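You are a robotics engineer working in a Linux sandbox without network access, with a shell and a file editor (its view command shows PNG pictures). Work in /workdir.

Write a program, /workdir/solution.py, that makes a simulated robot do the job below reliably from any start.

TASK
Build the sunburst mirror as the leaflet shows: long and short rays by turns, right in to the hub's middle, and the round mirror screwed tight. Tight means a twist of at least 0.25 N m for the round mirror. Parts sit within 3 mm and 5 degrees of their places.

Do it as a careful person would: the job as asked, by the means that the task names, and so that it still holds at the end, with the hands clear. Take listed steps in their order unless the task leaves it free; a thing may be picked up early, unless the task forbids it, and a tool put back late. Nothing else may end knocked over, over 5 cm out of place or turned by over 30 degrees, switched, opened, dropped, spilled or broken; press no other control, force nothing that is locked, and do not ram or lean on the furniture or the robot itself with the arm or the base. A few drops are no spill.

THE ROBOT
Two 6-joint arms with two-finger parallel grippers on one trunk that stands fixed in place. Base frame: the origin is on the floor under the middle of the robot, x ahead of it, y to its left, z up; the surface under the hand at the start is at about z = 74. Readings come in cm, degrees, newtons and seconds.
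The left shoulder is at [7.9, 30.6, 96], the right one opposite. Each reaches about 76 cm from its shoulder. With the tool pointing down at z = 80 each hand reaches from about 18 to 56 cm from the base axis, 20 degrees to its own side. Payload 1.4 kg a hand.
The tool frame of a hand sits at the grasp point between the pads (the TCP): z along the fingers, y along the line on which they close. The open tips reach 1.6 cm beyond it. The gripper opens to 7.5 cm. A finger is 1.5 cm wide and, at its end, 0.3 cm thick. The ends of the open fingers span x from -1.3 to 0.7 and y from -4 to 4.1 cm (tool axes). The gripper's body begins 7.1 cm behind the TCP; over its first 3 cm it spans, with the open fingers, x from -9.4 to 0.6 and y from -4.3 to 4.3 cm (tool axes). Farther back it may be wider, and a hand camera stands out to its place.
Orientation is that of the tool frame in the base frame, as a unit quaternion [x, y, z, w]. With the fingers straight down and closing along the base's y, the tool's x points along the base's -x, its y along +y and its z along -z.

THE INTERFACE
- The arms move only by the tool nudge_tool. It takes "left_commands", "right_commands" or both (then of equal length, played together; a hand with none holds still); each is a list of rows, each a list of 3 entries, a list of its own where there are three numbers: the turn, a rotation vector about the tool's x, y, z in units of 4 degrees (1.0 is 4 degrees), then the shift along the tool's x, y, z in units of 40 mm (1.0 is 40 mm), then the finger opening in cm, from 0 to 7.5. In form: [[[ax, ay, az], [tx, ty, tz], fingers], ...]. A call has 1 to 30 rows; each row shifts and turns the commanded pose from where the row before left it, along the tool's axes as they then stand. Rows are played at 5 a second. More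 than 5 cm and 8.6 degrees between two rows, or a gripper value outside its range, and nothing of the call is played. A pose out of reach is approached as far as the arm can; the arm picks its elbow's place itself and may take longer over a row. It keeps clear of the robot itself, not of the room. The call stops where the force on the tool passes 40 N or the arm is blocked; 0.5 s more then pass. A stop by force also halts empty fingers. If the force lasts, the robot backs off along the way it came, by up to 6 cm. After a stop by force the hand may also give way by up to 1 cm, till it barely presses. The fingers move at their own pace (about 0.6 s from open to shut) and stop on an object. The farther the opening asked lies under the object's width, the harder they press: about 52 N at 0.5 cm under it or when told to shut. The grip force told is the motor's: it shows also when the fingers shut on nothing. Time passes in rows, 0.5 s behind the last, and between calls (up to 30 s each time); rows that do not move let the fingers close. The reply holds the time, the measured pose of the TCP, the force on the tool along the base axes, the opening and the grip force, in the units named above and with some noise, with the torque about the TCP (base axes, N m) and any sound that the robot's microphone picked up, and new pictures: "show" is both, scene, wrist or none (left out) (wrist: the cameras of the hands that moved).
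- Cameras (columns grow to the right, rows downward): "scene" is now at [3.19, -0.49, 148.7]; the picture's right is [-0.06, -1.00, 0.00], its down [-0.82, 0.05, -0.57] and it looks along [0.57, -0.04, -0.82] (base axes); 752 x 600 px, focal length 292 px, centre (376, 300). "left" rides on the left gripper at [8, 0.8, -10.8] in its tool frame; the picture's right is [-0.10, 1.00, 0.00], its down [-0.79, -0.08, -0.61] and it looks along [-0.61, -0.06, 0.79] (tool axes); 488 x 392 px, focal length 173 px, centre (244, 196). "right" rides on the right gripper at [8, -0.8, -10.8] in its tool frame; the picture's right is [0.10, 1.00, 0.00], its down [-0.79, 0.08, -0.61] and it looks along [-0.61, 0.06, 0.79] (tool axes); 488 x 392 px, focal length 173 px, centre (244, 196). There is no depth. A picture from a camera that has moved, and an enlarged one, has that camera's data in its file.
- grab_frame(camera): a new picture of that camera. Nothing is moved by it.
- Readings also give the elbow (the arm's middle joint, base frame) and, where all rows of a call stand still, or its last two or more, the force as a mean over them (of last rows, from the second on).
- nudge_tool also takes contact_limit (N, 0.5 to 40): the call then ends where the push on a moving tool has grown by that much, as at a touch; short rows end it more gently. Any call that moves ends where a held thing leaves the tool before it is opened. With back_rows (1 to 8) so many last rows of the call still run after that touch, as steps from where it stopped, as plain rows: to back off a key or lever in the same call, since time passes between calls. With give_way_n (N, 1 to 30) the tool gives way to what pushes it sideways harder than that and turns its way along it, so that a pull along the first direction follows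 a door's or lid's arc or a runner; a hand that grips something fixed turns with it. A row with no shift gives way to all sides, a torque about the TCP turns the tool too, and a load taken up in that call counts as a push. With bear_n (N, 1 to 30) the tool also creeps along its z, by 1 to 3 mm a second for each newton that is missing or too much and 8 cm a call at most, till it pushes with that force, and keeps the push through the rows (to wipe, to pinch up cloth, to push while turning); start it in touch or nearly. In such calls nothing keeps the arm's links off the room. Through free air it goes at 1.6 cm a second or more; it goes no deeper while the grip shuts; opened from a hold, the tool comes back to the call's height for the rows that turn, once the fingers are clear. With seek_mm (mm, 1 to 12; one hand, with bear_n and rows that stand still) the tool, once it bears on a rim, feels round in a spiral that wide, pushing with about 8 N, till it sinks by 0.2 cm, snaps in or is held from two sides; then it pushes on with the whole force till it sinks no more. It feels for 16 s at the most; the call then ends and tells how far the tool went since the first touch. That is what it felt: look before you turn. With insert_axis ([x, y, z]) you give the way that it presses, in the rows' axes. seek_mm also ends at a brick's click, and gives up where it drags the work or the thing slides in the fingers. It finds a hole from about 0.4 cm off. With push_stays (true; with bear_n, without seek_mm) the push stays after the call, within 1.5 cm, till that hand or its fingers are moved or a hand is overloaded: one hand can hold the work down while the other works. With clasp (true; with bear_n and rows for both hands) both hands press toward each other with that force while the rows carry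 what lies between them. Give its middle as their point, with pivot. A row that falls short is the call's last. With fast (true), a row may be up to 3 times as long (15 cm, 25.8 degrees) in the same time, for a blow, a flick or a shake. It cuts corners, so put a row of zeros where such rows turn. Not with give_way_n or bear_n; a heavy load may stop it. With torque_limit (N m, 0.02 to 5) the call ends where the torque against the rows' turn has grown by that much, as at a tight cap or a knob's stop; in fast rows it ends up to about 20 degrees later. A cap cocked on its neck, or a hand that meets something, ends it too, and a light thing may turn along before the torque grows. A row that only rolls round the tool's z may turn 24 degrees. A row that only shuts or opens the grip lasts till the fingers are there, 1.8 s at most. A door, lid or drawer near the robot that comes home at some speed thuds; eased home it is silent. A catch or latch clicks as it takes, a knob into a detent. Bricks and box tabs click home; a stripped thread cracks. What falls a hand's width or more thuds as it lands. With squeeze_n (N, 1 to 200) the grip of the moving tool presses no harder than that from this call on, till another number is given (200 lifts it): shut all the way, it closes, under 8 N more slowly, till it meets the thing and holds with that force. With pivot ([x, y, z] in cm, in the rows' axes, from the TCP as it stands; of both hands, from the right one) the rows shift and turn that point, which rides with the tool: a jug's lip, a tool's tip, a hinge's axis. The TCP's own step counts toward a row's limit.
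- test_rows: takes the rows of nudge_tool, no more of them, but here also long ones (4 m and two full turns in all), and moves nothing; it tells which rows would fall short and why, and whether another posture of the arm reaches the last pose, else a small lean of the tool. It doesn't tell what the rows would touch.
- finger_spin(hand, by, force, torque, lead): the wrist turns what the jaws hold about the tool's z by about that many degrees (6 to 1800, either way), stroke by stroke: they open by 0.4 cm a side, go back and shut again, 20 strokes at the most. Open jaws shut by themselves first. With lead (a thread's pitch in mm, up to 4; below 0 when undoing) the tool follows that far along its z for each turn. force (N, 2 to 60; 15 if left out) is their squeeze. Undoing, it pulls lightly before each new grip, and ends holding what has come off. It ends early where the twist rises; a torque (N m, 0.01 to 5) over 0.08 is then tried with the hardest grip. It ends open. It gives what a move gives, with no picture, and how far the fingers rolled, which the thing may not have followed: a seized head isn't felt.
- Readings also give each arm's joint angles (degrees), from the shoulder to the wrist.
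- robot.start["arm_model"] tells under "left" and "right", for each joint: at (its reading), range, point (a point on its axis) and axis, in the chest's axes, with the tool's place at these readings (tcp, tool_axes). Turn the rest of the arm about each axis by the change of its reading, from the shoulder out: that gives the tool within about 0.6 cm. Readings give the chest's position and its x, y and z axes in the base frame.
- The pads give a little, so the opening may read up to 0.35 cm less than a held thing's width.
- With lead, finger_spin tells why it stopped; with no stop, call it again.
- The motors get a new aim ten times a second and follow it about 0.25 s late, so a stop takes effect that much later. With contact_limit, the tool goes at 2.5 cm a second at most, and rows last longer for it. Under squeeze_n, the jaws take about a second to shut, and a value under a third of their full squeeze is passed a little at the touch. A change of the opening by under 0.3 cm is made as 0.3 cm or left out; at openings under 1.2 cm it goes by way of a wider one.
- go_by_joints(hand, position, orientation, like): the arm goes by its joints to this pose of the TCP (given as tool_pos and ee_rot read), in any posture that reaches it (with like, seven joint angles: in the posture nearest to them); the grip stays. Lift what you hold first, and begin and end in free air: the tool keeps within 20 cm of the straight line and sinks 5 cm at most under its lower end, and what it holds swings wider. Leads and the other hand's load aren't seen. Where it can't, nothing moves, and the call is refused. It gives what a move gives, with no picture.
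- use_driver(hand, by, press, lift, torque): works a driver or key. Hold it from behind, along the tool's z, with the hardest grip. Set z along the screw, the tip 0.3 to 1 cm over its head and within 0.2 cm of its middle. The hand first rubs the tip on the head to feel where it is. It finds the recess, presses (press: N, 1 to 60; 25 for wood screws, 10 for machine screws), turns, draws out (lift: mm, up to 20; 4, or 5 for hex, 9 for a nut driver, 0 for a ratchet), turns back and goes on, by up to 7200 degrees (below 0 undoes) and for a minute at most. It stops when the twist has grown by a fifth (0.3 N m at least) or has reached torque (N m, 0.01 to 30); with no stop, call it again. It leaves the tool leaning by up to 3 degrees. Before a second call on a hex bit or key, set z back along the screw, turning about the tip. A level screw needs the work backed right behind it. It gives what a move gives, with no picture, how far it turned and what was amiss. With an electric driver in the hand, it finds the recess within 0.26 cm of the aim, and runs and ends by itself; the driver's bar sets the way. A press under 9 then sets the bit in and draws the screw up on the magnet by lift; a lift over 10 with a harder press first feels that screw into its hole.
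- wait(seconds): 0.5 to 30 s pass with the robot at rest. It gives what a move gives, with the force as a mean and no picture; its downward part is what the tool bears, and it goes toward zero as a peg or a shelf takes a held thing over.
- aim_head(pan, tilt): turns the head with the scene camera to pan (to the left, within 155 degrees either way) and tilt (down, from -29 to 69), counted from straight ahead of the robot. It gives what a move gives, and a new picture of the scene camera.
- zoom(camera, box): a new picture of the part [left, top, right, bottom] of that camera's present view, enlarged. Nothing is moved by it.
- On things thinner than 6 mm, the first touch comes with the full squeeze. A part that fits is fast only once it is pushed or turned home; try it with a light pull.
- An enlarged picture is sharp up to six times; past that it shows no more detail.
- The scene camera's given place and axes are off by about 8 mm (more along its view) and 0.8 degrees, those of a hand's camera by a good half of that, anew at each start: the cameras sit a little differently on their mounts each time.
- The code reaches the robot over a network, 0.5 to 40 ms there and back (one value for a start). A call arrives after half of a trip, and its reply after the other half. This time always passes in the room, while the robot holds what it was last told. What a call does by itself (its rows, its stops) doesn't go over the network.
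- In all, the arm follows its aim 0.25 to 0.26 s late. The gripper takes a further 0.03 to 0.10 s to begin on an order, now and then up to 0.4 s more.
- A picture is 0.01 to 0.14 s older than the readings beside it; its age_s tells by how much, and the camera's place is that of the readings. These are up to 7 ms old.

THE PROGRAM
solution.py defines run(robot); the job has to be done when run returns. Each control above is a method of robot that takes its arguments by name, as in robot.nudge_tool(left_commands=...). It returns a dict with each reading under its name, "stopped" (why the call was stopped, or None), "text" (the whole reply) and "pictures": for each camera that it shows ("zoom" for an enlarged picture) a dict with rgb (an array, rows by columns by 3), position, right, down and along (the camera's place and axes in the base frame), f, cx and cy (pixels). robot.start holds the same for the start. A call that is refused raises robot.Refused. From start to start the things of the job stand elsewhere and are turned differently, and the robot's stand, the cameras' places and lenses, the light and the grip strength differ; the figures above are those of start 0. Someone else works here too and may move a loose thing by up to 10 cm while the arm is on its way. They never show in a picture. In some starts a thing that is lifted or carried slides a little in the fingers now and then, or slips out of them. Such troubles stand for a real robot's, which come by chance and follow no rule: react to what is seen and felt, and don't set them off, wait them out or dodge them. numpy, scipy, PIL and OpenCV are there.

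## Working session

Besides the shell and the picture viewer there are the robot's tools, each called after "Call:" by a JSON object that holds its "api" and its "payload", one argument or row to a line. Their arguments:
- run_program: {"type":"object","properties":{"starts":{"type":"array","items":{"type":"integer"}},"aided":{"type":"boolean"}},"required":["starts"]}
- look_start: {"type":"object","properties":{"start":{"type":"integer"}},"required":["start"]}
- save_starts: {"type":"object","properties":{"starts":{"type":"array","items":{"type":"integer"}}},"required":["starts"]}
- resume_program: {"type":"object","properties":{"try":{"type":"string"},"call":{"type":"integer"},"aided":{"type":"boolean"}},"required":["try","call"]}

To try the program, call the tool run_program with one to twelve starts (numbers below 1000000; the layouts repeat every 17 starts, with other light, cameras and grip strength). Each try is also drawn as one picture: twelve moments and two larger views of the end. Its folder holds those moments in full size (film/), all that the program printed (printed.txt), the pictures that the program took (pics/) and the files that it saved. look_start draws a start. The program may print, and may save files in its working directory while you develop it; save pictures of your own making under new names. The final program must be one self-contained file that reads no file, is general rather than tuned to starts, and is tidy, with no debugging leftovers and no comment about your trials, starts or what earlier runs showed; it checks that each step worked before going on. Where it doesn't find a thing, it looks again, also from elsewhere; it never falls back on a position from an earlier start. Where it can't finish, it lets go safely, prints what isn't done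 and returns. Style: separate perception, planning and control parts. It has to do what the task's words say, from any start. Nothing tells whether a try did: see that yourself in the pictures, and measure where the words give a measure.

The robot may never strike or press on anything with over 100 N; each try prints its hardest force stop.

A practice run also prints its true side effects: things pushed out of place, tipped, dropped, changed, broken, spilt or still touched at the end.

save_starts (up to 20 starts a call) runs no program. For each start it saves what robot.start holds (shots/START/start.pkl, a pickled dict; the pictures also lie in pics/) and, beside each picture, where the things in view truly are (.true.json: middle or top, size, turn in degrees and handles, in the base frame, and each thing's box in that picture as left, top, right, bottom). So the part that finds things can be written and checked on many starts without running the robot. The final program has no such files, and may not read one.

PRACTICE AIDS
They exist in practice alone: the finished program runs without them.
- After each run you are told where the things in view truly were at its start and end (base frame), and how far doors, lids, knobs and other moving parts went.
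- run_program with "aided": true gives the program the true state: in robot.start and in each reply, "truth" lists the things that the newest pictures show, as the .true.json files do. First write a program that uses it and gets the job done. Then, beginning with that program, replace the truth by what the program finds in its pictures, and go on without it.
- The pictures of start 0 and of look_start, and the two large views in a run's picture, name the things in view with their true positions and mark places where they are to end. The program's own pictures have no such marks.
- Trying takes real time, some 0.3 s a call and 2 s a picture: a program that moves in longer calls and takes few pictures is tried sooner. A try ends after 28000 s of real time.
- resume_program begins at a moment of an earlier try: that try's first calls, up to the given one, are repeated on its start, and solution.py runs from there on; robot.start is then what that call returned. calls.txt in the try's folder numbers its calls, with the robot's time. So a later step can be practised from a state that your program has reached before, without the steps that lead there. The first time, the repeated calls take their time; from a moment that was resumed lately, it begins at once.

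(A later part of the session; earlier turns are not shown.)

View /tmp/a.png

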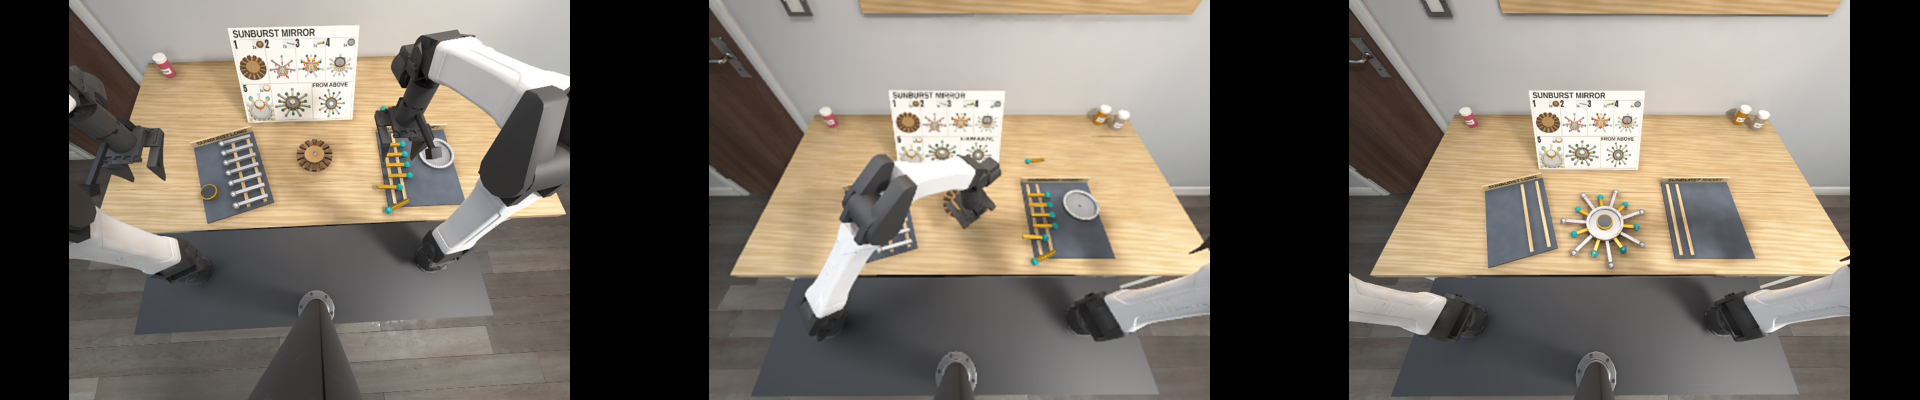

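Call:
{"api": "run_program", "payload": {
  "starts": [1013,1014,1015,1016,1017,20001,20002,20003,20004,20005,20006,20007]
}}

```text
start 1013: the program ran to its end; ended at 1361 s after 824 calls; force stops 0; side effects: none; picture: runs/048_start1013/film.png
truly, at the start (base frame, cm): slotted hub middle [34.6, 9.5, 75.6], turned -177.0 degrees; long ray middle [22.5, 36.3, 76.0], turned 94.0 degrees; short ray middle [21.0, -6.3, 75.0], turned 31.0 degrees; long ray middle [26.9, 36.5, 76.0], turned 94.0 degrees; short ray middle [26.2, -17.2, 76.0], turned -89.0 degrees; long ray middle [31.2, 36.8, 76.0], turned 94.0 degrees; short ray middle [30.6, -17.1, 76.0], turned -89.0 degrees; long ray middle [35.6, 37.1, 76.0], turned 94.0 degrees; short ray middle [34.9, -17.0, 76.0], turned -89.0 degrees; long ray middle [39.9, 37.4, 76.0], turned 94.0 degrees; short ray middle [39.3, -16.9, 76.0], turned -89.0 degrees; long ray middle [44.3, 37.6, 76.0], turned 94.0 degrees; short ray middle [43.6, -16.8, 76.0], turned -89.0 degrees; long ray middle [48.6, 37.9, 76.0], turned 94.0 degrees; short ray middle [48.0, -16.7, 76.0], turned -89.0 degrees; pearl rimmed plate middle [39.0, -30.5, 75.5], turned 94.0 degrees
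truly, at the end (base frame, cm): slotted hub middle [35.1, 6.6, 75.7], turned -179.0 degrees; long ray middle [25.3, 6.2, 75.2], turned -177.0 degrees; short ray middle [33.0, 14.6, 75.2], turned 106.0 degrees; long ray middle [28.7, 14.1, 75.2], turned 131.0 degrees; short ray middle [43.3, 6.9, 75.2], turned 3.0 degrees; long ray middle [29.3, -1.3, 75.2], turned -125.0 degrees; short ray middle [40.0, 13.2, 75.2], turned 55.0 degrees; long ray middle [44.2, 2.7, 75.2], turned -23.0 degrees; short ray middle [33.6, -1.4, 75.2], turned -100.0 degrees; long ray middle [44.0, 11.3, 75.2], turned 29.0 degrees; short ray middle [40.5, 0.4, 75.2], turned -48.0 degrees; long ray middle [37.0, 16.3, 75.2], turned 80.0 degrees; short ray middle [27.9, 2.8, 75.2], turned -151.0 degrees; long ray middle [37.7, -2.9, 75.2], turned -74.0 degrees; short ray middle [27.7, 9.9, 75.2], turned 157.0 degrees; pearl rimmed plate middle [35.1, 6.5, 76.5], turned 120.0 degrees
Looking again: the hub was moved.
Looking again: the fingers missed a short ray.
Done: the sunburst mirror is built and screwed tight.

start 1014: the program ran to its end; ended at 1214 s after 756 calls; force stops 0; side effects: none; picture: runs/048_start1014/film.png
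truly, at the start (base frame, cm): slotted hub middle [30.2, 5.9, 75.6], turned -41.0 degrees; long ray middle [22.2, 36.4, 76.0], turned 87.0 degrees; short ray middle [23.2, -16.2, 76.0], turned -91.0 degrees; long ray middle [26.6, 36.2, 76.0], turned 87.0 degrees; short ray middle [27.5, -16.3, 76.0], turned -91.0 degrees; long ray middle [30.9, 36.0, 76.0], turned 87.0 degrees; short ray middle [31.9, -16.4, 76.0], turned -91.0 degrees; long ray middle [35.3, 35.8, 76.0], turned 87.0 degrees; short ray middle [36.2, -16.5, 76.0], turned -91.0 degrees; long ray middle [39.6, 35.6, 76.0], turned 87.0 degrees; short ray middle [40.6, -16.6, 76.0], turned -91.0 degrees; long ray middle [44.0, 35.4, 76.0], turned 87.0 degrees; short ray middle [44.9, -16.7, 76.0], turned -91.0 degrees; long ray middle [48.3, 35.2, 76.0], turned 87.0 degrees; short ray middle [49.3, -16.7, 76.0], turned -91.0 degrees; pearl rimmed plate middle [30.0, -31.7, 75.5], turned -28.0 degrees
truly, at the end (base frame, cm): slotted hub middle [36.2, 6.6, 75.7], turned -43.0 degrees; long ray middle [36.9, 16.5, 75.2], turned 87.0 degrees; short ray middle [28.3, 9.0, 75.2], turned 164.0 degrees; long ray middle [39.9, -2.6, 75.2], turned -67.0 degrees; short ray middle [44.3, 7.8, 75.2], turned 10.0 degrees; long ray middle [45.6, 3.7, 75.2], turned -16.0 degrees; short ray middle [40.3, 13.7, 75.2], turned 61.0 degrees; long ray middle [26.4, 5.0, 75.2], turned -170.0 degrees; short ray middle [35.6, -1.6, 75.2], turned -93.0 degrees; long ray middle [31.3, -2.0, 75.2], turned -119.0 degrees; short ray middle [29.4, 1.9, 75.2], turned -144.0 degrees; long ray middle [44.3, 12.2, 75.2], turned 36.0 degrees; short ray middle [42.2, 1.0, 75.2], turned -42.0 degrees; long ray middle [29.0, 13.3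, 75.2], turned 137.0 degrees; short ray middle [33.2, 14.2, 75.2], turned 112.0 degrees; pearl rimmed plate middle [36.2, 6.5, 76.5], turned 31.0 degrees
Done: the sunburst mirror is built and screwed tight.

start 1015: the program ran to its end; ended at 1317 s after 864 calls; force stops 0; side effects: none; picture: runs/048_start1015/film.png
truly, at the start (base frame, cm): slotted hub middle [37.8, -3.8, 75.6], turned -172.0 degrees; long ray middle [28.4, 29.8, 76.0], turned 98.0 degrees; short ray middle [23.7, -27.5, 75.5], turned -58.0 degrees; long ray middle [32.7, 30.4, 76.0], turned 98.0 degrees; short ray middle [31.0, -21.2, 76.0], turned -90.0 degrees; long ray middle [37.0, 31.0, 76.0], turned 98.0 degrees; short ray middle [35.3, -21.2, 76.0], turned -90.0 degrees; long ray middle [41.3, 31.6, 76.0], turned 98.0 degrees; short ray middle [39.7, -21.2, 76.0], turned -90.0 degrees; long ray middle [45.6, 32.2, 76.0], turned 98.0 degrees; short ray middle [44.0, -21.2, 76.0], turned -90.0 degrees; long ray middle [49.9, 32.8, 76.0], turned 98.0 degrees; short ray middle [48.4, -21.2, 76.0], turned -90.0 degrees; long ray middle [54.2, 33.4, 76.0], turned 98.0 degrees; short ray middle [61.2, -22.8, 75.0], turned -176.0 degrees; pearl rimmed plate middle [37.2, -35.6, 75.5], turned -90.0 degrees
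truly, at the end (base frame, cm): slotted hub middle [38.1, 2.0, 75.7], turned -174.0 degrees; long ray middle [28.7, 5.3, 75.2], turned 162.0 degrees; short ray middle [40.8, -5.7, 75.2], turned -70.0 degrees; long ray middle [37.0, -7.9, 75.2], turned -95.0 degrees; short ray middle [29.9, 1.1, 75.2], turned -173.0 degrees; long ray middle [45.1, -5.0, 75.2], turned -44.0 degrees; short ray middle [45.8, -0.7, 75.2], turned -18.0 degrees; long ray middle [29.7, -3.2, 75.2], turned -147.0 degrees; short ray middle [32.3, 7.8, 75.2], turned 136.0 degrees; long ray middle [43.3, 10.4, 75.2], turned 59.0 degrees; short ray middle [45.0, 6.4, 75.2], turned 33.0 degrees; long ray middle [47.9, 3.1, 75.2], turned 7.0 degrees; short ray middle [39.0, 10.2, 75.2], turned 85.0 degrees; long ray middle [34.8, 11.3, 75.2], turned 110.0 degrees; short ray middle [33.7, -4.9, 75.2], turned -121.0 degrees; pearl rimmed plate middle [38.1, 2.1, 76.5], turned -42.0 degrees
Looking again: a ray won't go into its slot.
Done: the sunburst mirror is built and screwed tight.

start 1016: the program ran to its end; ended at 1260 s after 827 calls; force stops 0; side effects: none; picture: runs/048_start1016/film.png
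truly, at the start (base frame, cm): slotted hub middle [47.8, 5.0, 75.6], turned -114.0 degrees; long ray middle [37.8, 33.2, 76.0], turned 89.0 degrees; short ray middle [33.8, -15.8, 75.0], turned -111.0 degrees; long ray middle [42.1, 33.1, 76.0], turned 89.0 degrees; short ray middle [42.7, -21.7, 76.0], turned -89.0 degrees; long ray middle [46.5, 33.0, 76.0], turned 89.0 degrees; short ray middle [47.0, -21.6, 76.0], turned -89.0 degrees; long ray middle [50.8, 33.0, 76.0], turned 89.0 degrees; short ray middle [51.4, -21.6, 76.0], turned -89.0 degrees; long ray middle [55.2, 32.9, 76.0], turned 89.0 degrees; short ray middle [55.7, -21.5, 76.0], turned -89.0 degrees; long ray middle [59.5, 32.8, 76.0], turned 89.0 degrees; short ray middle [60.2, -31.9, 75.8], turned 135.0 degrees; long ray middle [63.9, 32.8, 76.0], turned 89.0 degrees; short ray middle [64.4, -21.4, 76.0], turned -89.0 degrees; pearl rimmed plate middle [45.3, -36.8, 75.5], turned -151.0 degrees
truly, at the end (base frame, cm): slotted hub middle [45.4, 2.7, 75.7], turned -117.0 degrees; long ray middle [55.0, 4.9, 75.2], turned 14.0 degrees; short ray middle [51.9, 7.9, 75.2], turned 40.0 degrees; long ray middle [41.2, 11.7, 75.2], turned 115.0 degrees; short ray middle [41.8, -4.7, 75.2], turned -115.0 degrees; long ray middle [37.6, -3.5, 75.2], turned -140.0 degrees; short ray middle [39.0, 7.9, 75.2], turned 141.0 degrees; long ray middle [35.8, 5.0, 75.2], turned 167.0 degrees; short ray middle [48.9, -4.7, 75.2], turned -63.0 degrees; long ray middle [49.7, 11.6, 75.2], turned 65.0 degrees; short ray middle [45.4, 10.9, 75.2], turned 91.0 degrees; long ray middle [53.1, -3.4, 75.2], turned -38.0 degrees; short ray middle [37.4, 0.9, 75.2], turned -166.0 degrees; long ray middle [45.4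, -7.2, 75.2], turned -89.0 degrees; short ray middle [53.3, 0.9, 75.2], turned -12.0 degrees; pearl rimmed plate middle [45.4, 2.6, 76.5], turned -165.0 degrees
Looking again: a pearl plate isn't where it was seen.
Done: the sunburst mirror is built and screwed tight.

start 1017: the program ran to its end; ended at 1310 s after 796 calls; force stops 0; side effects: none; picture: runs/048_start1017/film.png
truly, at the start (base frame, cm): slotted hub middle [51.2, 13.1, 75.6], turned 35.0 degrees; long ray middle [32.9, 42.3, 76.0], turned -83.0 degrees; short ray middle [33.7, -0.9, 75.0], turned -160.0 degrees; long ray middle [37.7, 40.5, 76.0], turned 89.0 degrees; short ray middle [35.7, -12.2, 76.0], turned -91.0 degrees; long ray middle [42.1, 40.4, 76.0], turned 89.0 degrees; short ray middle [40.0, -12.3, 76.0], turned -91.0 degrees; long ray middle [46.4, 40.4, 76.0], turned 89.0 degrees; short ray middle [44.4, -12.3, 76.0], turned -91.0 degrees; long ray middle [50.8, 40.3, 76.0], turned 89.0 degrees; short ray middle [48.7, -12.4, 76.0], turned -91.0 degrees; long ray middle [55.1, 40.2, 76.0], turned 89.0 degrees; short ray middle [53.1, -12.4, 76.0], turned -91.0 degrees; long ray middle [59.5, 40.2, 76.0], turned 89.0 degrees; short ray middle [68.8, -14.0, 75.0], turned -79.0 degrees; pearl rimmed plate middle [41.6, -25.3, 75.5], turned -7.0 degrees
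truly, at the end (base frame, cm): slotted hub middle [40.5, 11.0, 75.7], turned 32.0 degrees; long ray middle [31.1, 14.2, 75.2], turned 162.0 degrees; short ray middle [34.6, 16.8, 75.2], turned 136.0 degrees; long ray middle [32.2, 5.7, 75.2], turned -147.0 degrees; short ray middle [41.3, 19.3, 75.2], turned 85.0 degrees; long ray middle [45.6, 19.5, 75.2], turned 60.0 degrees; short ray middle [47.3, 15.5, 75.2], turned 34.0 degrees; long ray middle [50.2, 12.3, 75.2], turned 8.0 degrees; short ray middle [48.2, 8.4, 75.2], turned -18.0 degrees; long ray middle [39.5, 1.2, 75.2], turned -94.0 degrees; short ray middle [36.2, 4.0, 75.2], turned -120.0 degrees; long ray middle [47.5, 4.2, 75.2], turned -43.0 degrees; short ray middle [43.3, 3.4, 75.2], turned -69.0 degrees; long ray middle [37.1, 20.3, 75.2], turned 111.0 degrees; short ray middle [32.3, 10.0, 75.2], turned -172.0 degrees; pearl rimmed plate middle [40.4, 11.0, 76.5], turned -20.0 degrees
Looking again: a long ray isn't where it was seen.
Done: the sunburst mirror is built and screwed tight.

start 20001: the program ran to its end; ended at 1276 s after 802 calls; force stops 0; side effects: none; picture: runs/048_start20001/film.png
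truly, at the start (base frame, cm): slotted hub middle [57.5, 9.9, 75.6], turned 5.0 degrees; long ray middle [36.0, 36.7, 76.0], turned 72.0 degrees; short ray middle [43.2, -4.7, 75.0], turned -140.0 degrees; long ray middle [41.6, 35.4, 76.0], turned 90.0 degrees; short ray middle [41.7, -16.4, 76.0], turned -90.0 degrees; long ray middle [46.0, 35.4, 76.0], turned 90.0 degrees; short ray middle [46.0, -16.4, 76.0], turned -90.0 degrees; long ray middle [50.3, 35.4, 76.0], turned 90.0 degrees; short ray middle [50.4, -16.4, 76.0], turned -90.0 degrees; long ray middle [54.7, 35.4, 76.0], turned 90.0 degrees; short ray middle [54.7, -16.4, 76.0], turned -90.0 degrees; long ray middle [59.0, 35.4, 76.0], turned 90.0 degrees; short ray middle [59.1, -16.4, 76.0], turned -90.0 degrees; long ray middle [63.4, 35.4, 76.0], turned 90.0 degrees; short ray middle [60.4, -27.3, 75.8], turned -14.0 degrees; pearl rimmed plate middle [47.8, -30.8, 75.5], turned -90.0 degrees
truly, at the end (base frame, cm): slotted hub middle [46.1, 6.4, 75.7], turned -1.0 degrees; long ray middle [48.3, -3.2, 75.2], turned -77.0 degrees; short ray middle [44.5, 14.5, 75.2], turned 102.0 degrees; long ray middle [48.5, 16.1, 75.2], turned 76.0 degrees; short ray middle [54.4, 6.3, 75.2], turned 1.0 degrees; long ray middle [39.9, -1.3, 75.2], turned -128.0 degrees; short ray middle [51.3, 12.8, 75.2], turned 52.0 degrees; long ray middle [40.0, 14.2, 75.2], turned 129.0 degrees; short ray middle [51.2, 0.0, 75.2], turned -51.0 degrees; long ray middle [36.2, 6.6, 75.2], turned 180.0 degrees; short ray middle [38.7, 3.0, 75.2], turned -154.0 degrees; long ray middle [55.1, 10.7, 75.2], turned 26.0 degrees; short ray middle [44.2, -1.6, 75.2], turned -102.0 degrees; long ray middle [55.0, 2.1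, 75.2], turned -25.0 degrees; short ray middle [38.8, 10.1, 75.2], turned 155.0 degrees; pearl rimmed plate middle [46.1, 6.5, 76.5], turned -115.0 degrees
Looking again: the hub was moved.
Done: the sunburst mirror is built and screwed tight.

start 20002: the program ran to its end; ended at 1068 s after 675 calls; force stops 0; side effects: none; picture: runs/048_start20002/film.png
truly, at the start (base frame, cm): slotted hub middle [34.6, 9.5, 75.6], turned -177.0 degrees; long ray middle [22.6, 36.3, 76.0], turned 94.0 degrees; short ray middle [21.0, -6.3, 75.0], turned 31.0 degrees; long ray middle [26.9, 36.5, 76.0], turned 94.0 degrees; short ray middle [26.2, -17.2, 76.0], turned -89.0 degrees; long ray middle [31.2, 36.8, 76.0], turned 94.0 degrees; short ray middle [30.6, -17.1, 76.0], turned -89.0 degrees; long ray middle [35.6, 37.1, 76.0], turned 94.0 degrees; short ray middle [34.9, -17.0, 76.0], turned -89.0 degrees; long ray middle [39.9, 37.3, 76.0], turned 94.0 degrees; short ray middle [39.3, -16.9, 76.0], turned -89.0 degrees; long ray middle [44.3, 37.6, 76.0], turned 94.0 degrees; short ray middle [43.6, -16.8, 76.0], turned -89.0 degrees; long ray middle [48.6, 37.9, 76.0], turned 94.0 degrees; short ray middle [48.0, -16.7, 76.0], turned -89.0 degrees; pearl rimmed plate middle [39.0, -30.5, 75.5], turned 94.0 degrees
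truly, at the end (base frame, cm): slotted hub middle [35.1, 6.7, 75.7], turned 180.0 degrees; long ray middle [44.1, 2.6, 75.2], turned -24.0 degrees; short ray middle [33.2, 14.7, 75.2], turned 105.0 degrees; long ray middle [37.4, -2.9, 75.2], turned -75.0 degrees; short ray middle [43.3, 6.8, 75.2], turned 1.0 degrees; long ray middle [29.1, -1.1, 75.2], turned -127.0 degrees; short ray middle [40.2, 13.2, 75.2], turned 53.0 degrees; long ray middle [44.0, 11.1, 75.2], turned 27.0 degrees; short ray middle [40.2, 0.4, 75.2], turned -51.0 degrees; long ray middle [37.2, 16.4, 75.2], turned 79.0 degrees; short ray middle [27.8, 3.1, 75.2], turned -153.0 degrees; long ray middle [28.9, 14.4, 75.2], turned 129.0 degrees; short ray middle [33.3, -1.3, 75.2], turned -102.0 degrees; long ray middle [25.3, 6.6, 75.2], turned -178.0 degrees; short ray middle [27.7, 10.2, 75.2], turned 156.0 degrees; pearl rimmed plate middle [35.1, 6.7, 76.5], turned 121.0 degrees
Done: the sunburst mirror is built and screwed tight.

start 20003: the program ran to its end; ended at 1119 s after 707 calls; force stops 0; side effects: none; picture: runs/048_start20003/film.png
truly, at the start (base frame, cm): slotted hub middle [30.2, 5.9, 75.6], turned -41.0 degrees; long ray middle [22.2, 36.4, 76.0], turned 87.0 degrees; short ray middle [23.2, -16.3, 76.0], turned -91.0 degrees; long ray middle [26.6, 36.2, 76.0], turned 87.0 degrees; short ray middle [27.5, -16.3, 76.0], turned -91.0 degrees; long ray middle [30.9, 36.0, 76.0], turned 87.0 degrees; short ray middle [31.8, -16.4, 76.0], turned -91.0 degrees; long ray middle [35.3, 35.8, 76.0], turned 87.0 degrees; short ray middle [36.2, -16.5, 76.0], turned -91.0 degrees; long ray middle [39.6, 35.6, 76.0], turned 87.0 degrees; short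 ray middle [40.5, -16.6, 76.0], turned -91.0 degrees; long ray middle [44.0, 35.4, 76.0], turned 87.0 degrees; short ray middle [44.9, -16.7, 76.0], turned -91.0 degrees; long ray middle [48.3, 35.2, 76.0], turned 87.0 degrees; short ray middle [49.2, -16.8, 76.0], turned -91.0 degrees; pearl rimmed plate middle [30.0, -31.7, 75.5], turned -28.0 degrees
truly, at the end (base frame, cm): slotted hub middle [36.4, 6.5, 75.7], turned -43.0 degrees; long ray middle [37.0, 16.4, 75.2], turned 88.0 degrees; short ray middle [35.9, -1.7, 75.2], turned -93.0 degrees; long ray middle [45.9, 3.8, 75.2], turned -15.0 degrees; short ray middle [44.5, 7.8, 75.2], turned 10.0 degrees; long ray middle [31.7, -2.1, 75.2], turned -118.0 degrees; short ray middle [40.5, 13.7, 75.2], turned 62.0 degrees; long ray middle [26.7, 4.9, 75.2], turned -169.0 degrees; short ray middle [29.8, 1.8, 75.2], turned -144.0 degrees; long ray middle [44.6, 12.3, 75.2], turned 36.0 degrees; short ray middle [28.6, 8.8, 75.2], turned 165.0 degrees; long ray middle [29.2, 13.2, 75.2], turned 138.0 degrees; short ray middle [42.5, 1.0, 75.2], turned -41.0 degrees; long ray middle [40.2, -2.6, 75.2], turned -67.0 degrees; short ray middle [33.3, 14.1, 75.2], turned 113.0 degrees; pearl rimmed plate middle [36.4, 6.4, 76.5], turned 32.0 degrees
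Done: the sunburst mirror is built and screwed tight.

start 20004: the program ran to its end; ended at 1249 s after 789 calls; force stops 0; side effects: none; picture: runs/048_start20004/film.png
truly, at the start (base frame, cm): slotted hub middle [37.8, -3.7, 75.6], turned -172.0 degrees; long ray middle [28.3, 29.8, 76.0], turned 98.0 degrees; short ray middle [23.7, -27.5, 75.5], turned -58.0 degrees; long ray middle [32.6, 30.4, 76.0], turned 98.0 degrees; short ray middle [31.0, -21.2, 76.0], turned -90.0 degrees; long ray middle [37.0, 31.0, 76.0], turned 98.0 degrees; short ray middle [35.3, -21.2, 76.0], turned -90.0 degrees; long ray middle [41.3, 31.6, 76.0], turned 98.0 degrees; short ray middle [39.7, -21.2, 76.0], turned -90.0 degrees; long ray middle [45.6, 32.2, 76.0], turned 98.0 degrees; short ray middle [44.0, -21.2, 76.0], turned -90.0 degrees; long ray middle [49.9, 32.8, 76.0], turned 98.0 degrees; short ray middle [48.4, -21.1, 76.0], turned -90.0 degrees; long ray middle [54.2, 33.4, 76.0], turned 98.0 degrees; short ray middle [61.2, -22.7, 75.0], turned -176.0 degrees; pearl rimmed plate middle [37.2, -35.6, 75.5], turned -90.0 degrees
truly, at the end (base frame, cm): slotted hub middle [38.1, 2.0, 75.7], turned -173.0 degrees; long ray middle [34.5, 11.2, 75.2], turned 112.0 degrees; short ray middle [41.0, -5.7, 75.2], turned -68.0 degrees; long ray middle [28.6, 5.0, 75.2], turned 163.0 degrees; short ray middle [29.9, 0.8, 75.2], turned -171.0 degrees; long ray middle [37.2, -8.0, 75.2], turned -94.0 degrees; short ray middle [45.8, -0.5, 75.2], turned -17.0 degrees; long ray middle [29.8, -3.6, 75.2], turned -145.0 degrees; short ray middle [32.1, 7.6, 75.2], turned 138.0 degrees; long ray middle [47.8, 3.4, 75.2], turned 9.0 degrees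; short ray middle [44.8, 6.5, 75.2], turned 35.0 degrees; long ray middle [43.0, 10.5, 75.2], turned 61.0 degrees; short ray middle [38.7, 10.1, 75.2], turned 86.0 degrees; long ray middle [45.3, -4.8, 75.2], turned -42.0 degrees; short ray middle [33.9, -5.1, 75.2], turned -119.0 degrees; pearl rimmed plate middle [38.0, 1.9, 76.5], turned -43.0 degrees
Done: the sunburst mirror is built and screwed tight.

start 20005: the program ran to its end; ended at 1368 s after 879 calls; force stops 0; side effects: none; picture: runs/048_start20005/film.png
truly, at the start (base frame, cm): slotted hub middle [47.8, 5.0, 75.6], turned -114.0 degrees; long ray middle [37.8, 33.2, 76.0], turned 89.0 degrees; short ray middle [33.8, -15.8, 75.0], turned -111.0 degrees; long ray middle [42.1, 33.1, 76.0], turned 89.0 degrees; short ray middle [42.7, -21.7, 76.0], turned -89.0 degrees; long ray middle [46.5, 33.0, 76.0], turned 89.0 degrees; short ray middle [47.0, -21.6, 76.0], turned -89.0 degrees; long ray middle [50.8, 33.0, 76.0], turned 89.0 degrees; short ray middle [51.4, -21.6, 76.0], turned -89.0 degrees; long ray middle [55.2, 32.9, 76.0], turned 89.0 degrees; short ray middle [55.7, -21.5, 76.0], turned -89.0 degrees; long ray middle [59.5, 32.8, 76.0], turned 89.0 degrees; short ray middle [60.1, -32.0, 75.8], turned 135.0 degrees; long ray middle [63.9, 32.8, 76.0], turned 89.0 degrees; short ray middle [64.4, -21.4, 76.0], turned -89.0 degrees; pearl rimmed plate middle [45.3, -36.8, 75.5], turned -151.0 degrees
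truly, at the end (base frame, cm): slotted hub middle [45.3, 2.0, 75.7], turned -116.0 degrees; long ray middle [35.7, 4.1, 75.2], turned 169.0 degrees; short ray middle [51.8, 7.2, 75.2], turned 40.0 degrees; long ray middle [37.7, -4.2, 75.2], turned -140.0 degrees; short ray middle [38.9, 7.1, 75.2], turned 143.0 degrees; long ray middle [41.1, 10.9, 75.2], turned 116.0 degrees; short ray middle [41.8, -5.4, 75.2], turned -114.0 degrees; long ray middle [49.6, 10.9, 75.2], turned 65.0 degrees; short ray middle [53.4, 0.2, 75.2], turned -11.0 degrees; long ray middle [53.1, -4.1, 75.2], turned -37.0 degrees; short ray middle [48.9, -5.3, 75.2], turned -63.0 degrees; long ray middle [54.9, 4.3, 75.2], turned 14.0 degrees; short ray middle [37.4, 0.2, 75.2], turned -166.0 degrees; long ray middle [45.4, -7.9, 75.2], turned -89.0 degrees; short ray middle [45.3, 10.2, 75.2], turned 91.0 degrees; pearl rimmed plate middle [45.4, 2.1, 76.5], turned -155.0 degrees
Looking again: a short ray can't be taken as planned.
Looking again: a pearl plate isn't where it was seen.
Done: the sunburst mirror is built and screwed tight.

start 20006: the program ran to its end; ended at 1505 s after 899 calls; force stops 0; side effects: none; picture: runs/048_start20006/film.png
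truly, at the start (base frame, cm): slotted hub middle [51.2, 13.1, 75.6], turned 35.0 degrees; long ray middle [32.9, 42.3, 76.0], turned -83.0 degrees; short ray middle [33.7, -0.9, 75.0], turned -160.0 degrees; long ray middle [37.7, 40.5, 76.0], turned 89.0 degrees; short ray middle [35.7, -12.2, 76.0], turned -91.0 degrees; long ray middle [42.1, 40.4, 76.0], turned 89.0 degrees; short ray middle [40.0, -12.3, 76.0], turned -91.0 degrees; long ray middle [46.4, 40.4, 76.0], turned 89.0 degrees; short ray middle [44.4, -12.3, 76.0], turned -91.0 degrees; long ray middle [50.8, 40.3, 76.0], turned 89.0 degrees; short ray middle [48.7, -12.4, 76.0], turned -91.0 degrees; long ray middle [55.1, 40.2, 76.0], turned 89.0 degrees; short ray middle [53.1, -12.4, 76.0], turned -91.0 degrees; long ray middle [59.5, 40.2, 76.0], turned 89.0 degrees; short ray middle [68.8, -14.0, 75.0], turned -79.0 degrees; pearl rimmed plate middle [41.6, -25.3, 75.5], turned -7.0 degrees
truly, at the end (base frame, cm): slotted hub middle [40.4, 10.8, 75.7], turned 32.0 degrees; long ray middle [45.6, 19.3, 75.2], turned 60.0 degrees; short ray middle [34.6, 16.6, 75.2], turned 135.0 degrees; long ray middle [39.4, 1.0, 75.2], turned -95.0 degrees; short ray middle [41.2, 19.0, 75.2], turned 85.0 degrees; long ray middle [47.4, 3.8, 75.2], turned -44.0 degrees; short ray middle [47.3, 15.2, 75.2], turned 34.0 degrees; long ray middle [31.0, 14.0, 75.2], turned 162.0 degrees; short ray middle [48.1, 8.1, 75.2], turned -18.0 degrees; long ray middle [32.0, 5.5, 75.2], turned -147.0 degrees; short ray middle [36.1, 3.8, 75.2], turned -121.0 degrees; long ray middle [50.2, 12.0, 75.2], turned 8.0 degrees; short ray middle [43.1, 3.1, 75.2], turned -69.0 degrees; long ray middle [37.1, 20.1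, 75.2], turned 110.0 degrees; short ray middle [32.2, 9.8, 75.2], turned -172.0 degrees; pearl rimmed plate middle [40.4, 10.7, 76.5], turned -20.0 degrees
Looking again: a long ray isn't where it was seen.
Looking again: a ray isn't in its slot.
Looking again: a ray won't go into its slot.
Done: the sunburst mirror is built and screwed tight.

start 20007: the program ran to its end; ended at 1121 s after 744 calls; force stops 0; side effects: none; picture: runs/048_start20007/film.png
truly, at the start (base frame, cm): slotted hub middle [36.0, 3.5, 75.6], turned -155.0 degrees; long ray middle [19.9, 31.6, 75.6], turned 110.0 degrees; short ray middle [22.3, -26.4, 76.0], turned -90.0 degrees; long ray middle [26.6, 25.4, 76.0], turned 90.0 degrees; short ray middle [26.6, -26.4, 76.0], turned -90.0 degrees; long ray middle [31.0, 25.4, 76.0], turned 90.0 degrees; short ray middle [31.0, -26.4, 76.0], turned -90.0 degrees; long ray middle [35.3, 25.4, 76.0], turned 90.0 degrees; short ray middle [35.3, -26.4, 76.0], turned -90.0 degrees; long ray middle [39.7, 25.4, 76.0], turned 90.0 degrees; short ray middle [39.7, -26.4, 76.0], turned -90.0 degrees; long ray middle [44.0, 25.4, 76.0], turned 90.0 degrees; short ray middle [44.0, -26.4, 76.0], turned -90.0 degrees; long ray middle [58.4, 35.1, 74.9], turned -66.0 degrees; short ray middle [62.7, -28.8, 75.0], turned 42.0 degrees; pearl rimmed plate middle [32.8, -40.8, 75.5], turned -90.0 degrees
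truly, at the end (base frame, cm): slotted hub middle [36.8, 0.7, 75.7], turned -158.0 degrees; long ray middle [27.0, 1.1, 75.2], turned 178.0 degrees; short ray middle [34.6, -7.2, 75.2], turned -105.0 degrees; long ray middle [31.1, 8.7, 75.2], turned 126.0 degrees; short ray middle [29.7, 4.6, 75.2], turned 152.0 degrees; long ray middle [30.3, -6.8, 75.2], turned -130.0 degrees; short ray middle [41.6, -6.0, 75.2], turned -53.0 degrees; long ray middle [39.5, 10.3, 75.2], turned 76.0 degrees; short ray middle [29.3, -2.5, 75.2], turned -156.0 degrees; long ray middle [45.5, -4.0, 75.2], turned -27.0 degrees; short ray middle [35.5, 8.7, 75.2], turned 100.0 degrees; long ray middle [46.0, 4.5, 75.2], turned 24.0 degrees; short ray middle [45.0, 0.3, 75.2], turned -2.0 degrees; long ray middle [38.6, -9.0, 75.2], turned -79.0 degrees; short ray middle [42.2, 6.8, 75.2], turned 50.0 degrees; pearl rimmed plate middle [36.8, 0.6, 76.5], turned -25.0 degrees
Done: the sunburst mirror is built and screwed tight.
```

```bash
cd /workdir; cat > /tmp/m48.py <<'E'
import numpy as np
D={
1013:("35.1 6.6 -179","25.3 6.2 -177;33.0 14.6 106;28.7 14.1 131;43.3 6.9 3;29.3 -1.3 -125;40.0 13.2 55;44.2 2.7 -23;33.6 -1.4 -100;44.0 11.3 29;40.5 0.4 -48;37.0 16.3 80;27.9 2.8 -151;37.7 -2.9 -74;27.7 9.9 157","35.1 6.5"),
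1014:("36.2 6.6 -43","36.9 16.5 87;28.3 9.0 164;39.9 -2.6 -67;44.3 7.8 10;45.6 3.7 -16;40.3 13.7 61;26.4 5.0 -170;35.6 -1.6 -93;31.3 -2.0 -119;29.4 1.9 -144;44.3 12.2 36;42.2 1.0 -42;29.0 13.3 137;33.2 14.2 112","36.2 6.5"),
1015:("38.1 2.0 -174","28.7 5.3 162;40.8 -5.7 -70;37.0 -7.9 -95;29.9 1.1 -173;45.1 -5.0 -44;45.8 -0.7 -18;29.7 -3.2 -147;32.3 7.8 136;43.3 10.4 59;45.0 6.4 33;47.9 3.1 7;39.0 10.2 85;34.8 11.3 110;33.7 -4.9 -121","38.1 2.1"),
1016:("45.4 2.7 -117","55.0 4.9 14;51.9 7.9 40;41.2 11.7 115;41.8 -4.7 -115;37.6 -3.5 -140;39.0 7.9 141;35.8 5.0 167;48.9 -4.7 -63;49.7 11.6 65;45.4 10.9 91;53.1 -3.4 -38;37.4 0.9 -166;45.4 -7.2 -89;53.3 0.9 -12","45.4 2.6"),
1017:("40.5 11.0 32","31.1 14.2 162;34.6 16.8 136;32.2 5.7 -147;41.3 19.3 85;45.6 19.5 60;47.3 15.5 34;50.2 12.3 8;48.2 8.4 -18;39.5 1.2 -94;36.2 4.0 -120;47.5 4.2 -43;43.3 3.4 -69;37.1 20.3 111;32.3 10.0 -172","40.4 11.0"),
20001:("46.1 6.4 -1","48.3 -3.2 -77;44.5 14.5 102;48.5 16.1 76;54.4 6.3 1;39.9 -1.3 -128;51.3 12.8 52;40.0 14.2 129;51.2 0.0 -51;36.2 6.6 180;38.7 3.0 -154;55.1 10.7 26;44.2 -1.6 -102;55.0 2.1 -25;38.8 10.1 155","46.1 6.5"),
20002:("35.1 6.7 180","44.1 2.6 -24;33.2 14.7 105;37.4 -2.9 -75;43.3 6.8 1;29.1 -1.1 -127;40.2 13.2 53;44.0 11.1 27;40.2 0.4 -51;37.2 16.4 79;27.8 3.1 -153;28.9 14.4 129;33.3 -1.3 -102;25.3 6.6 -178;27.7 10.2 156","35.1 6.7"),
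20003:("36.4 6.5 -43","37.0 16.4 88;35.9 -1.7 -93;45.9 3.8 -15;44.5 7.8 10;31.7 -2.1 -118;40.5 13.7 62;26.7 4.9 -169;29.8 1.8 -144;44.6 12.3 36;28.6 8.8 165;29.2 13.2 138;42.5 1.0 -41;40.2 -2.6 -67;33.3 14.1 113","36.4 6.4"),
20004:("38.1 2.0 -173","34.5 11.2 112;41.0 -5.7 -68;28.6 5.0 163;29.9 0.8 -171;37.2 -8.0 -94;45.8 -0.5 -17;29.8 -3.6 -145;32.1 7.6 138;47.8 3.4 9;44.8 6.5 35;43.0 10.5 61;38.7 10.1 86;45.3 -4.8 -42;33.9 -5.1 -119","38.0 1.9"),
20005:("45.3 2.0 -116","35.7 4.1 169;51.8 7.2 40;37.7 -4.2 -140;38.9 7.1 143;41.1 10.9 116;41.8 -5.4 -114;49.6 10.9 65;53.4 0.2 -11;53.1 -4.1 -37;48.9 -5.3 -63;54.9 4.3 14;37.4 0.2 -166;45.4 -7.9 -89;45.3 10.2 91","45.4 2.1"),
20006:("40.4 10.8 32","45.6 19.3 60;34.6 16.6 135;39.4 1.0 -95;41.2 19.0 85;47.4 3.8 -44;47.3 15.2 34;31.0 14.0 162;48.1 8.1 -18;32.0 5.5 -147;36.1 3.8 -121;50.2 12.0 8;43.1 3.1 -69;37.1 20.1 110;32.2 9.8 -172","40.4 10.7"),
20007:("36.8 0.7 -158","27.0 1.1 178;34.6 -7.2 -105;31.1 8.7 126;29.7 4.6 152;30.3 -6.8 -130;41.6 -6.0 -53;39.5 10.3 76;29.3 -2.5 -156;45.5 -4.0 -27;35.5 8.7 100;46.0 4.5 24;45.0 0.3 -2;38.6 -9.0 -79;42.2 6.8 50","36.8 0.6")}
for s,(h,r,p) in D.items():
    h=np.array(h.split(),float); R=np.array([x.split() for x in r.split(';')],float); p=np.array(p.split(),float)
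    long=np.arange(14)%2==0
    d=R[:,:2]-h[:2]; rad=np.hypot(*d.T); gap=rad-np.where(long,9.9,8.2)
    ang=np.degrees(np.arctan2(d[:,1],d[:,0])); da=(R[:,2]-ang+180)%360-180
    o=np.argsort(ang); alt=all(long[o][i]!=long[o][i-1] for i in range(14))
    step=np.diff(np.r_[ang[o],ang[o][0]+360])
    print(s,'gap mm min %.1f max %.1f'%(gap.min()*10,gap.max()*10),'| turn off max %.1f'%abs(da).max(),'| alternate',alt,'| step %.1f..%.1f'%(step.min(),step.max()),'| plate mm %.1f'%(10*np.hypot(*(p-h[:2]))))
E
python3 /tmp/m48.py
python3 - <<'E'
from PIL import Image, ImageDraw
import glob
ims=[]
for d in sorted(glob.glob('/workdir/runs/048_start*')):
    f=sorted(glob.glob(d+'/film/*.png'))[-1]
    im=Image.open(f).convert('RGB'); w,h=im.size
    c=im.crop((int(w*.14),int(h*.2),int(w*.86),int(h*.95))).resize((400,260),Image.LANCZOS)
    ImageDraw.Draw(c).text((4,4),d.split('start')[-1],fill=(255,0,0)); ims.append(c)
M=Image.new('RGB',(1600,780))
for i,c in enumerate(ims): M.paste(c,((i%4)*400,(i//4)*260))
M.save('/tmp/a.png')
E
grep -n -i -B1 -A42 "def screw\|def tighten" solution.py | sed -n 1,150p
```

```text
1013 gap mm min -1.0 max 1.6 | turn off max 1.6 | alternate True | step 25.3..26.4 | plate mm 1.0
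1014 gap mm min -0.6 max 0.7 | turn off max 1.6 | alternate True | step 25.1..26.2 | plate mm 1.0
1015 gap mm min -0.4 max 0.6 | turn off max 1.5 | alternate True | step 25.5..26.2 | plate mm 1.0
1016 gap mm min -1.0 max 1.2 | turn off max 1.7 | alternate True | step 25.0..26.3 | plate mm 1.0
1017 gap mm min -1.4 max 1.4 | turn off max 1.8 | alternate True | step 25.4..26.3 | plate mm 1.0
20001 gap mm min -0.6 max 1.0 | turn off max 1.9 | alternate True | step 25.1..26.9 | plate mm 1.0
20002 gap mm min -1.0 max 0.6 | turn off max 1.6 | alternate True | step 24.9..26.5 | plate mm 0.0
20003 gap mm min -1.0 max 1.4 | turn off max 1.7 | alternate True | step 24.9..26.5 | plate mm 1.0
20004 gap mm min -1.3 max 1.4 | turn off max 1.6 | alternate True | step 25.4..26.2 | plate mm 1.4
20005 gap mm min -1.0 max 1.2 | turn off max 1.6 | alternate True | step 25.2..26.4 | plate mm 1.4
20006 gap mm min -0.5 max 0.6 | turn off max 1.7 | alternate True | step 25.1..26.3 | plate mm 1.0
20007 gap mm min -1.0 max 0.7 | turn off max 1.7 | alternate True | step 24.9..26.4 | plate mm 1.0
2675-
2676:    def screw(self, arm, hold, yaw, last):
2677-        """Turns the clasped mirror on to the last yaw or till it is tight; gives the yaw and the torque reached."""
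2678-        torque = 0.0
2679-        while yaw > last + 1.0 and torque < TIGHT:
2680-            step, press = (5.0, 16.0) if torque > SNUG else (16.0, 8.0)
2681-            start, yaw = yaw, max(yaw - step, last)
2682-            arm.follow(self.circle(arm, hold, start, yaw), press)
2683-            torque = abs(arm.torque)
2684-        return yaw, torque
2685-
2686-    def unscrew(self, arm, hold, yaw, first):
2687-        """Frees a mirror that jams before it is down."""
2688-        self.clasp(arm, hold, yaw)
2689-        arm.follow(self.circle(arm, hold, yaw, first), 4.0)
2690-        arm.grip(7.4, squeeze_n=200.0)
2691-
2692-
2693-# ---------------------------------------------------------------------------
2694-# The job
2695-# ---------------------------------------------------------------------------
2696-
2697-TROUBLES = (Lost, Blocked, ValueError, ArithmeticError, LookupError, cv2.error)
2698-MOST_ROUNDS, MOST_IDLE_ROUNDS = 70, 16
2699-
2700-
2701-class Job:
2702-    """Works in rounds: clear the hands, look over the table, then do the step that is due."""
2703-
2704-    def __init__(self, robot):
2705-        self.hands = Hands(robot)
2706-        self.bench, self.planner = self.hands.bench, self.hands.planner
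2707-        self.lookout = Lookout(self.hands)
2708-        self.gaps = {}
2709-
2710-    def run(self):
2711-        built = []
2712-        while len(built) < MOST_ROUNDS and built.count(max(built, default=0)) < MOST_IDLE_ROUNDS:
2713-            try:
2714-                if self.round():
2715-                    break
2716-            except TROUBLES as trouble:
2717-                print(f"Looking again: {trouble}.")
2718-            built.append(len(self.bench.built()))
```

View /tmp/a.png

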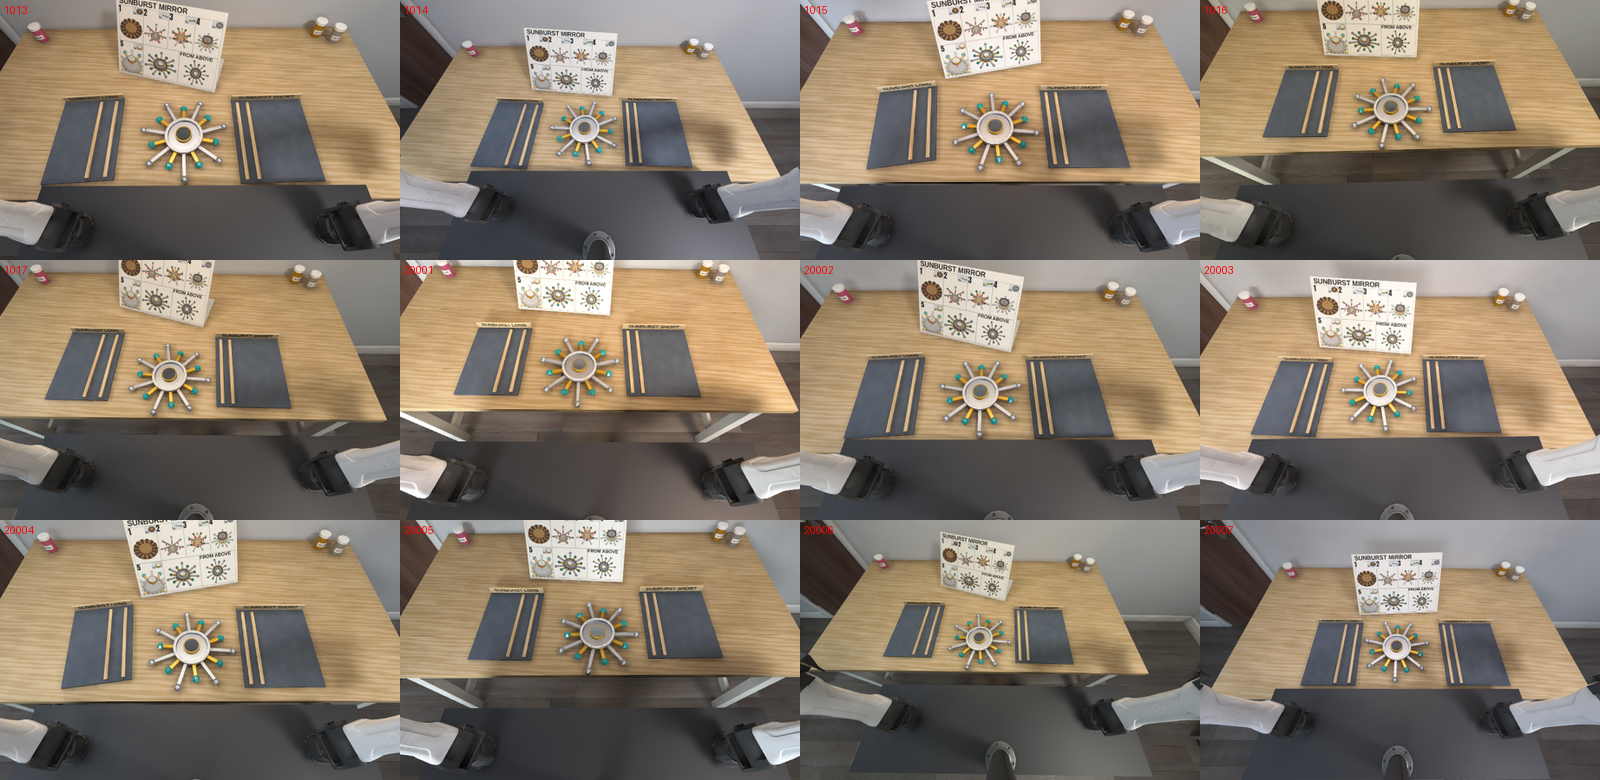

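```bash
cd /workdir; grep -n "TIGHT\|SNUG" solution.py; sed -n 2600,2674p solution.py; sed -n 2718,2780p solution.py; cmp solution.py runs/048_start20007/solution.py && echo same
```

```text
2324:SNUG, TIGHT = 0.2, 0.55
2616:            if torque > SNUG and min(height, self.sight_stack(arm)) > MIRROR_SEAT + 0.25:
2618:            elif torque >= TIGHT or torque > TIGHT - 0.15 and yaw < first - 150.0:
2679:        while yaw > last + 1.0 and torque < TIGHT:
2680:            step, press = (5.0, 16.0) if torque > SNUG else (16.0, 8.0)
        if self.hands.load:
            self.set_on(arm)
        hold, first, last = self.plan_stroke(arm, [mirror_hold(lean) for lean in MIRROR_LEANS])
        if arm.opening < 7.0 or flat_distance(place_of(arm.pose), place_of(self.bench.hub.pose)) > 3.0:
            arm.opening = 7.4
            self.hands.travel(arm, shift(z=3.0) @ self.axis(first) @ hold)
            self.sight_stack(arm)
            arm.glide(self.axis(first) @ hold, 1.0)
        home = None
        for _ in range(40):
            height = self.sight_stack(arm)
            home = place_of(self.axis(first)) if home is None else home
            self.clasp(arm, hold, first)
            self.steer_to(home)
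            yaw, torque = self.screw(arm, hold, first, last)
            arm.grip(7.4, squeeze_n=200.0)
            if torque > SNUG and min(height, self.sight_stack(arm)) > MIRROR_SEAT + 0.25:
                self.unscrew(arm, hold, yaw, first)
            elif torque >= TIGHT or torque > TIGHT - 0.15 and yaw < first - 150.0:
                self.bench.tight = True
                return arm.glide(arm.pose @ shift(z=-3.0), 1.5)
            else:
                arm.roam(self.circle(arm, hold, yaw, first))
        raise Blocked("the mirror doesn't get tight")

    def plan_stroke(self, arm, holds):
        stroke = self.planner.stroke(arm.side, carry(self.bench.hub.pose, [0.0, 0.0, STUD_TOP]), holds)
        if stroke is None:
            raise Blocked("the hand can't turn over the hub")
        return stroke

    def axis(self, yaw):
        return self.bench.stacked[-1].pose @ turn(z=yaw)

    def set_on(self, arm):
        """Sets the held mirror on the stud, gives it a first turn and lets go."""
        _, first, last = self.plan_stroke(arm, [inverse(self.hands.load.pose)])
        seat = self.thread(arm, first)
        hold, self.hands.load = inverse(self.hands.load.pose), None
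        self.bench.stacked.append(Part("mirror", shift(*place_of(seat)[:2], (arm.pose @ inverse(hold))[2, 3])))
        arm.follow(self.circle(arm, hold, first, last), 4.0)
        arm.grip(7.4)
        arm.roam(self.circle(arm, hold, last, first))

    def sight_stack(self, arm):
        """Finds the mirror and the hub, and gives how high the mirror stands on the hub."""
        hub, mirror = self.bench.hub, self.bench.stacked[-1]
        view = arm.look(carry(mirror.pose, ring(11.0, 0.0, 12)))
        disc = locate_disc(view, mirror)
        guess = shift(*place_of(disc.pose)[:2], TABLE) @ turn(z=yaw_of(hub.pose))
        covers = [Part("mirror", disc.pose), plate_on(guess)]
        seat = locate_turned_hub(view, guess, self.bench.filled, shadows_of(covers))
        off = twist(inverse(seat.pose) @ disc.pose)
        if disc.support < 0.55 or seat.support < 0.55 or norm(off[:2]) > 0.45:
            raise Lost("the mirror isn't on the stud")
        self.bench.move_hub(on_table(seat.pose))
        mirror.pose = shift(*place_of(disc.pose))
        return off[2]

    def circle(self, arm, hold, start, end):
        """The joints on the hand's way round the mirror's axis."""
        shares = eased(math.ceil(abs(end - start) / 7.5) + 1)
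        return [arm.solve(self.axis(start + share * (end - start)) @ hold) for share in shares]

    def clasp(self, arm, hold, yaw):
        arm.settle(self.axis(yaw), inverse(hold), [0.09, 0.09, 0.15, 1.5, 1.5, 3.0], 5)
        arm.grip(0.0, squeeze_n=40.0)
        if arm.width < GRIP_WIDTHS["mirror"][0]:
            raise Lost("the fingers missed the mirror")

    def steer_to(self, home):
        """Shifts the axis of the next stroke against the hub's creep, which would leave rays behind."""
        mirror = self.bench.stacked[-1]
        back = 1.5 * (home - place_of(mirror.pose))[:2]
        mirror.pose = shift(*back * 0.3 / max(norm(back), 0.3)) @ mirror.pose
            built.append(len(self.bench.built()))
        self.finish()

    def round(self):
        """Does one round; True if it finds the job done."""
        if "scene" not in self.hands.calibration.told:
            self.begin()
        self.hands.clear()
        doubtful = self.lookout.survey()
        if doubtful:
            CheckStep(self.hands).measure(doubtful)
        if self.bench.tight and not self.bench.lacking("mirror"):
            self.gaps = CheckStep(self.hands).measure(self.bench.filled)
            return True
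        self.step()
        return False

    def begin(self):
        for side, arm in self.hands.arms.items():
            arm.roam(swing_path(side, arm.joints, self.hands.rest(side), 3.3))
        self.hands.head.aim()

    def step(self):
        hands, bench, kind = self.hands, self.bench, self.bench.next_kind()
        sides = self.lookout.uncalibrated() if not bench.filled else []
        if sides:
            for side in sides:
                self.lookout.calibrate(side)
            return
        if not bench.lacking("mirror"):
            return MirrorStep(hands).run()
        must_move = self.planner.choose_spot() and kind in RAYS
        in_the_way = [part for part in self.planner.in_the_way(self.planner.spot) if must_move or part.kind != kind]
        if in_the_way and kind in RAYS:
            hands.move_aside(in_the_way)
        elif must_move:
            HubStep(hands).run()
        elif not bench.loose_of(kind):
            raise Lost(f"a {NAMES[kind]} isn't seen")
        elif kind in RAYS:
            RayStep(hands).run(kind)
        else:
            (PlateStep if kind == "plate" else MirrorStep)(hands).run()

    def finish(self):
        """Leaves the hands empty and clear, and tells what isn't done."""
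        try:
            self.hands.clear()
        except TROUBLES as trouble:
            print(f"The hands couldn't be taken clear: {trouble}.")
        left = [f"{self.bench.lacking(kind)} x {NAMES[kind]}" for kind in COUNTS if self.bench.lacking(kind) > 0]
        if left:
            print("Not done, still to go on the hub:", ", ".join(left))
        elif not self.bench.tight:
            print("Not done: the round mirror isn't tight.")
        elif max(self.gaps.values(), default=0.0) > 0.3:
            print(f"Not done: a ray stands {10 * max(self.gaps.values()):.0f} mm off the hub's middle.")
        else:
            print("Done: the sunburst mirror is built and screwed tight.")


def run(robot):
    Job(robot).run()
same
```

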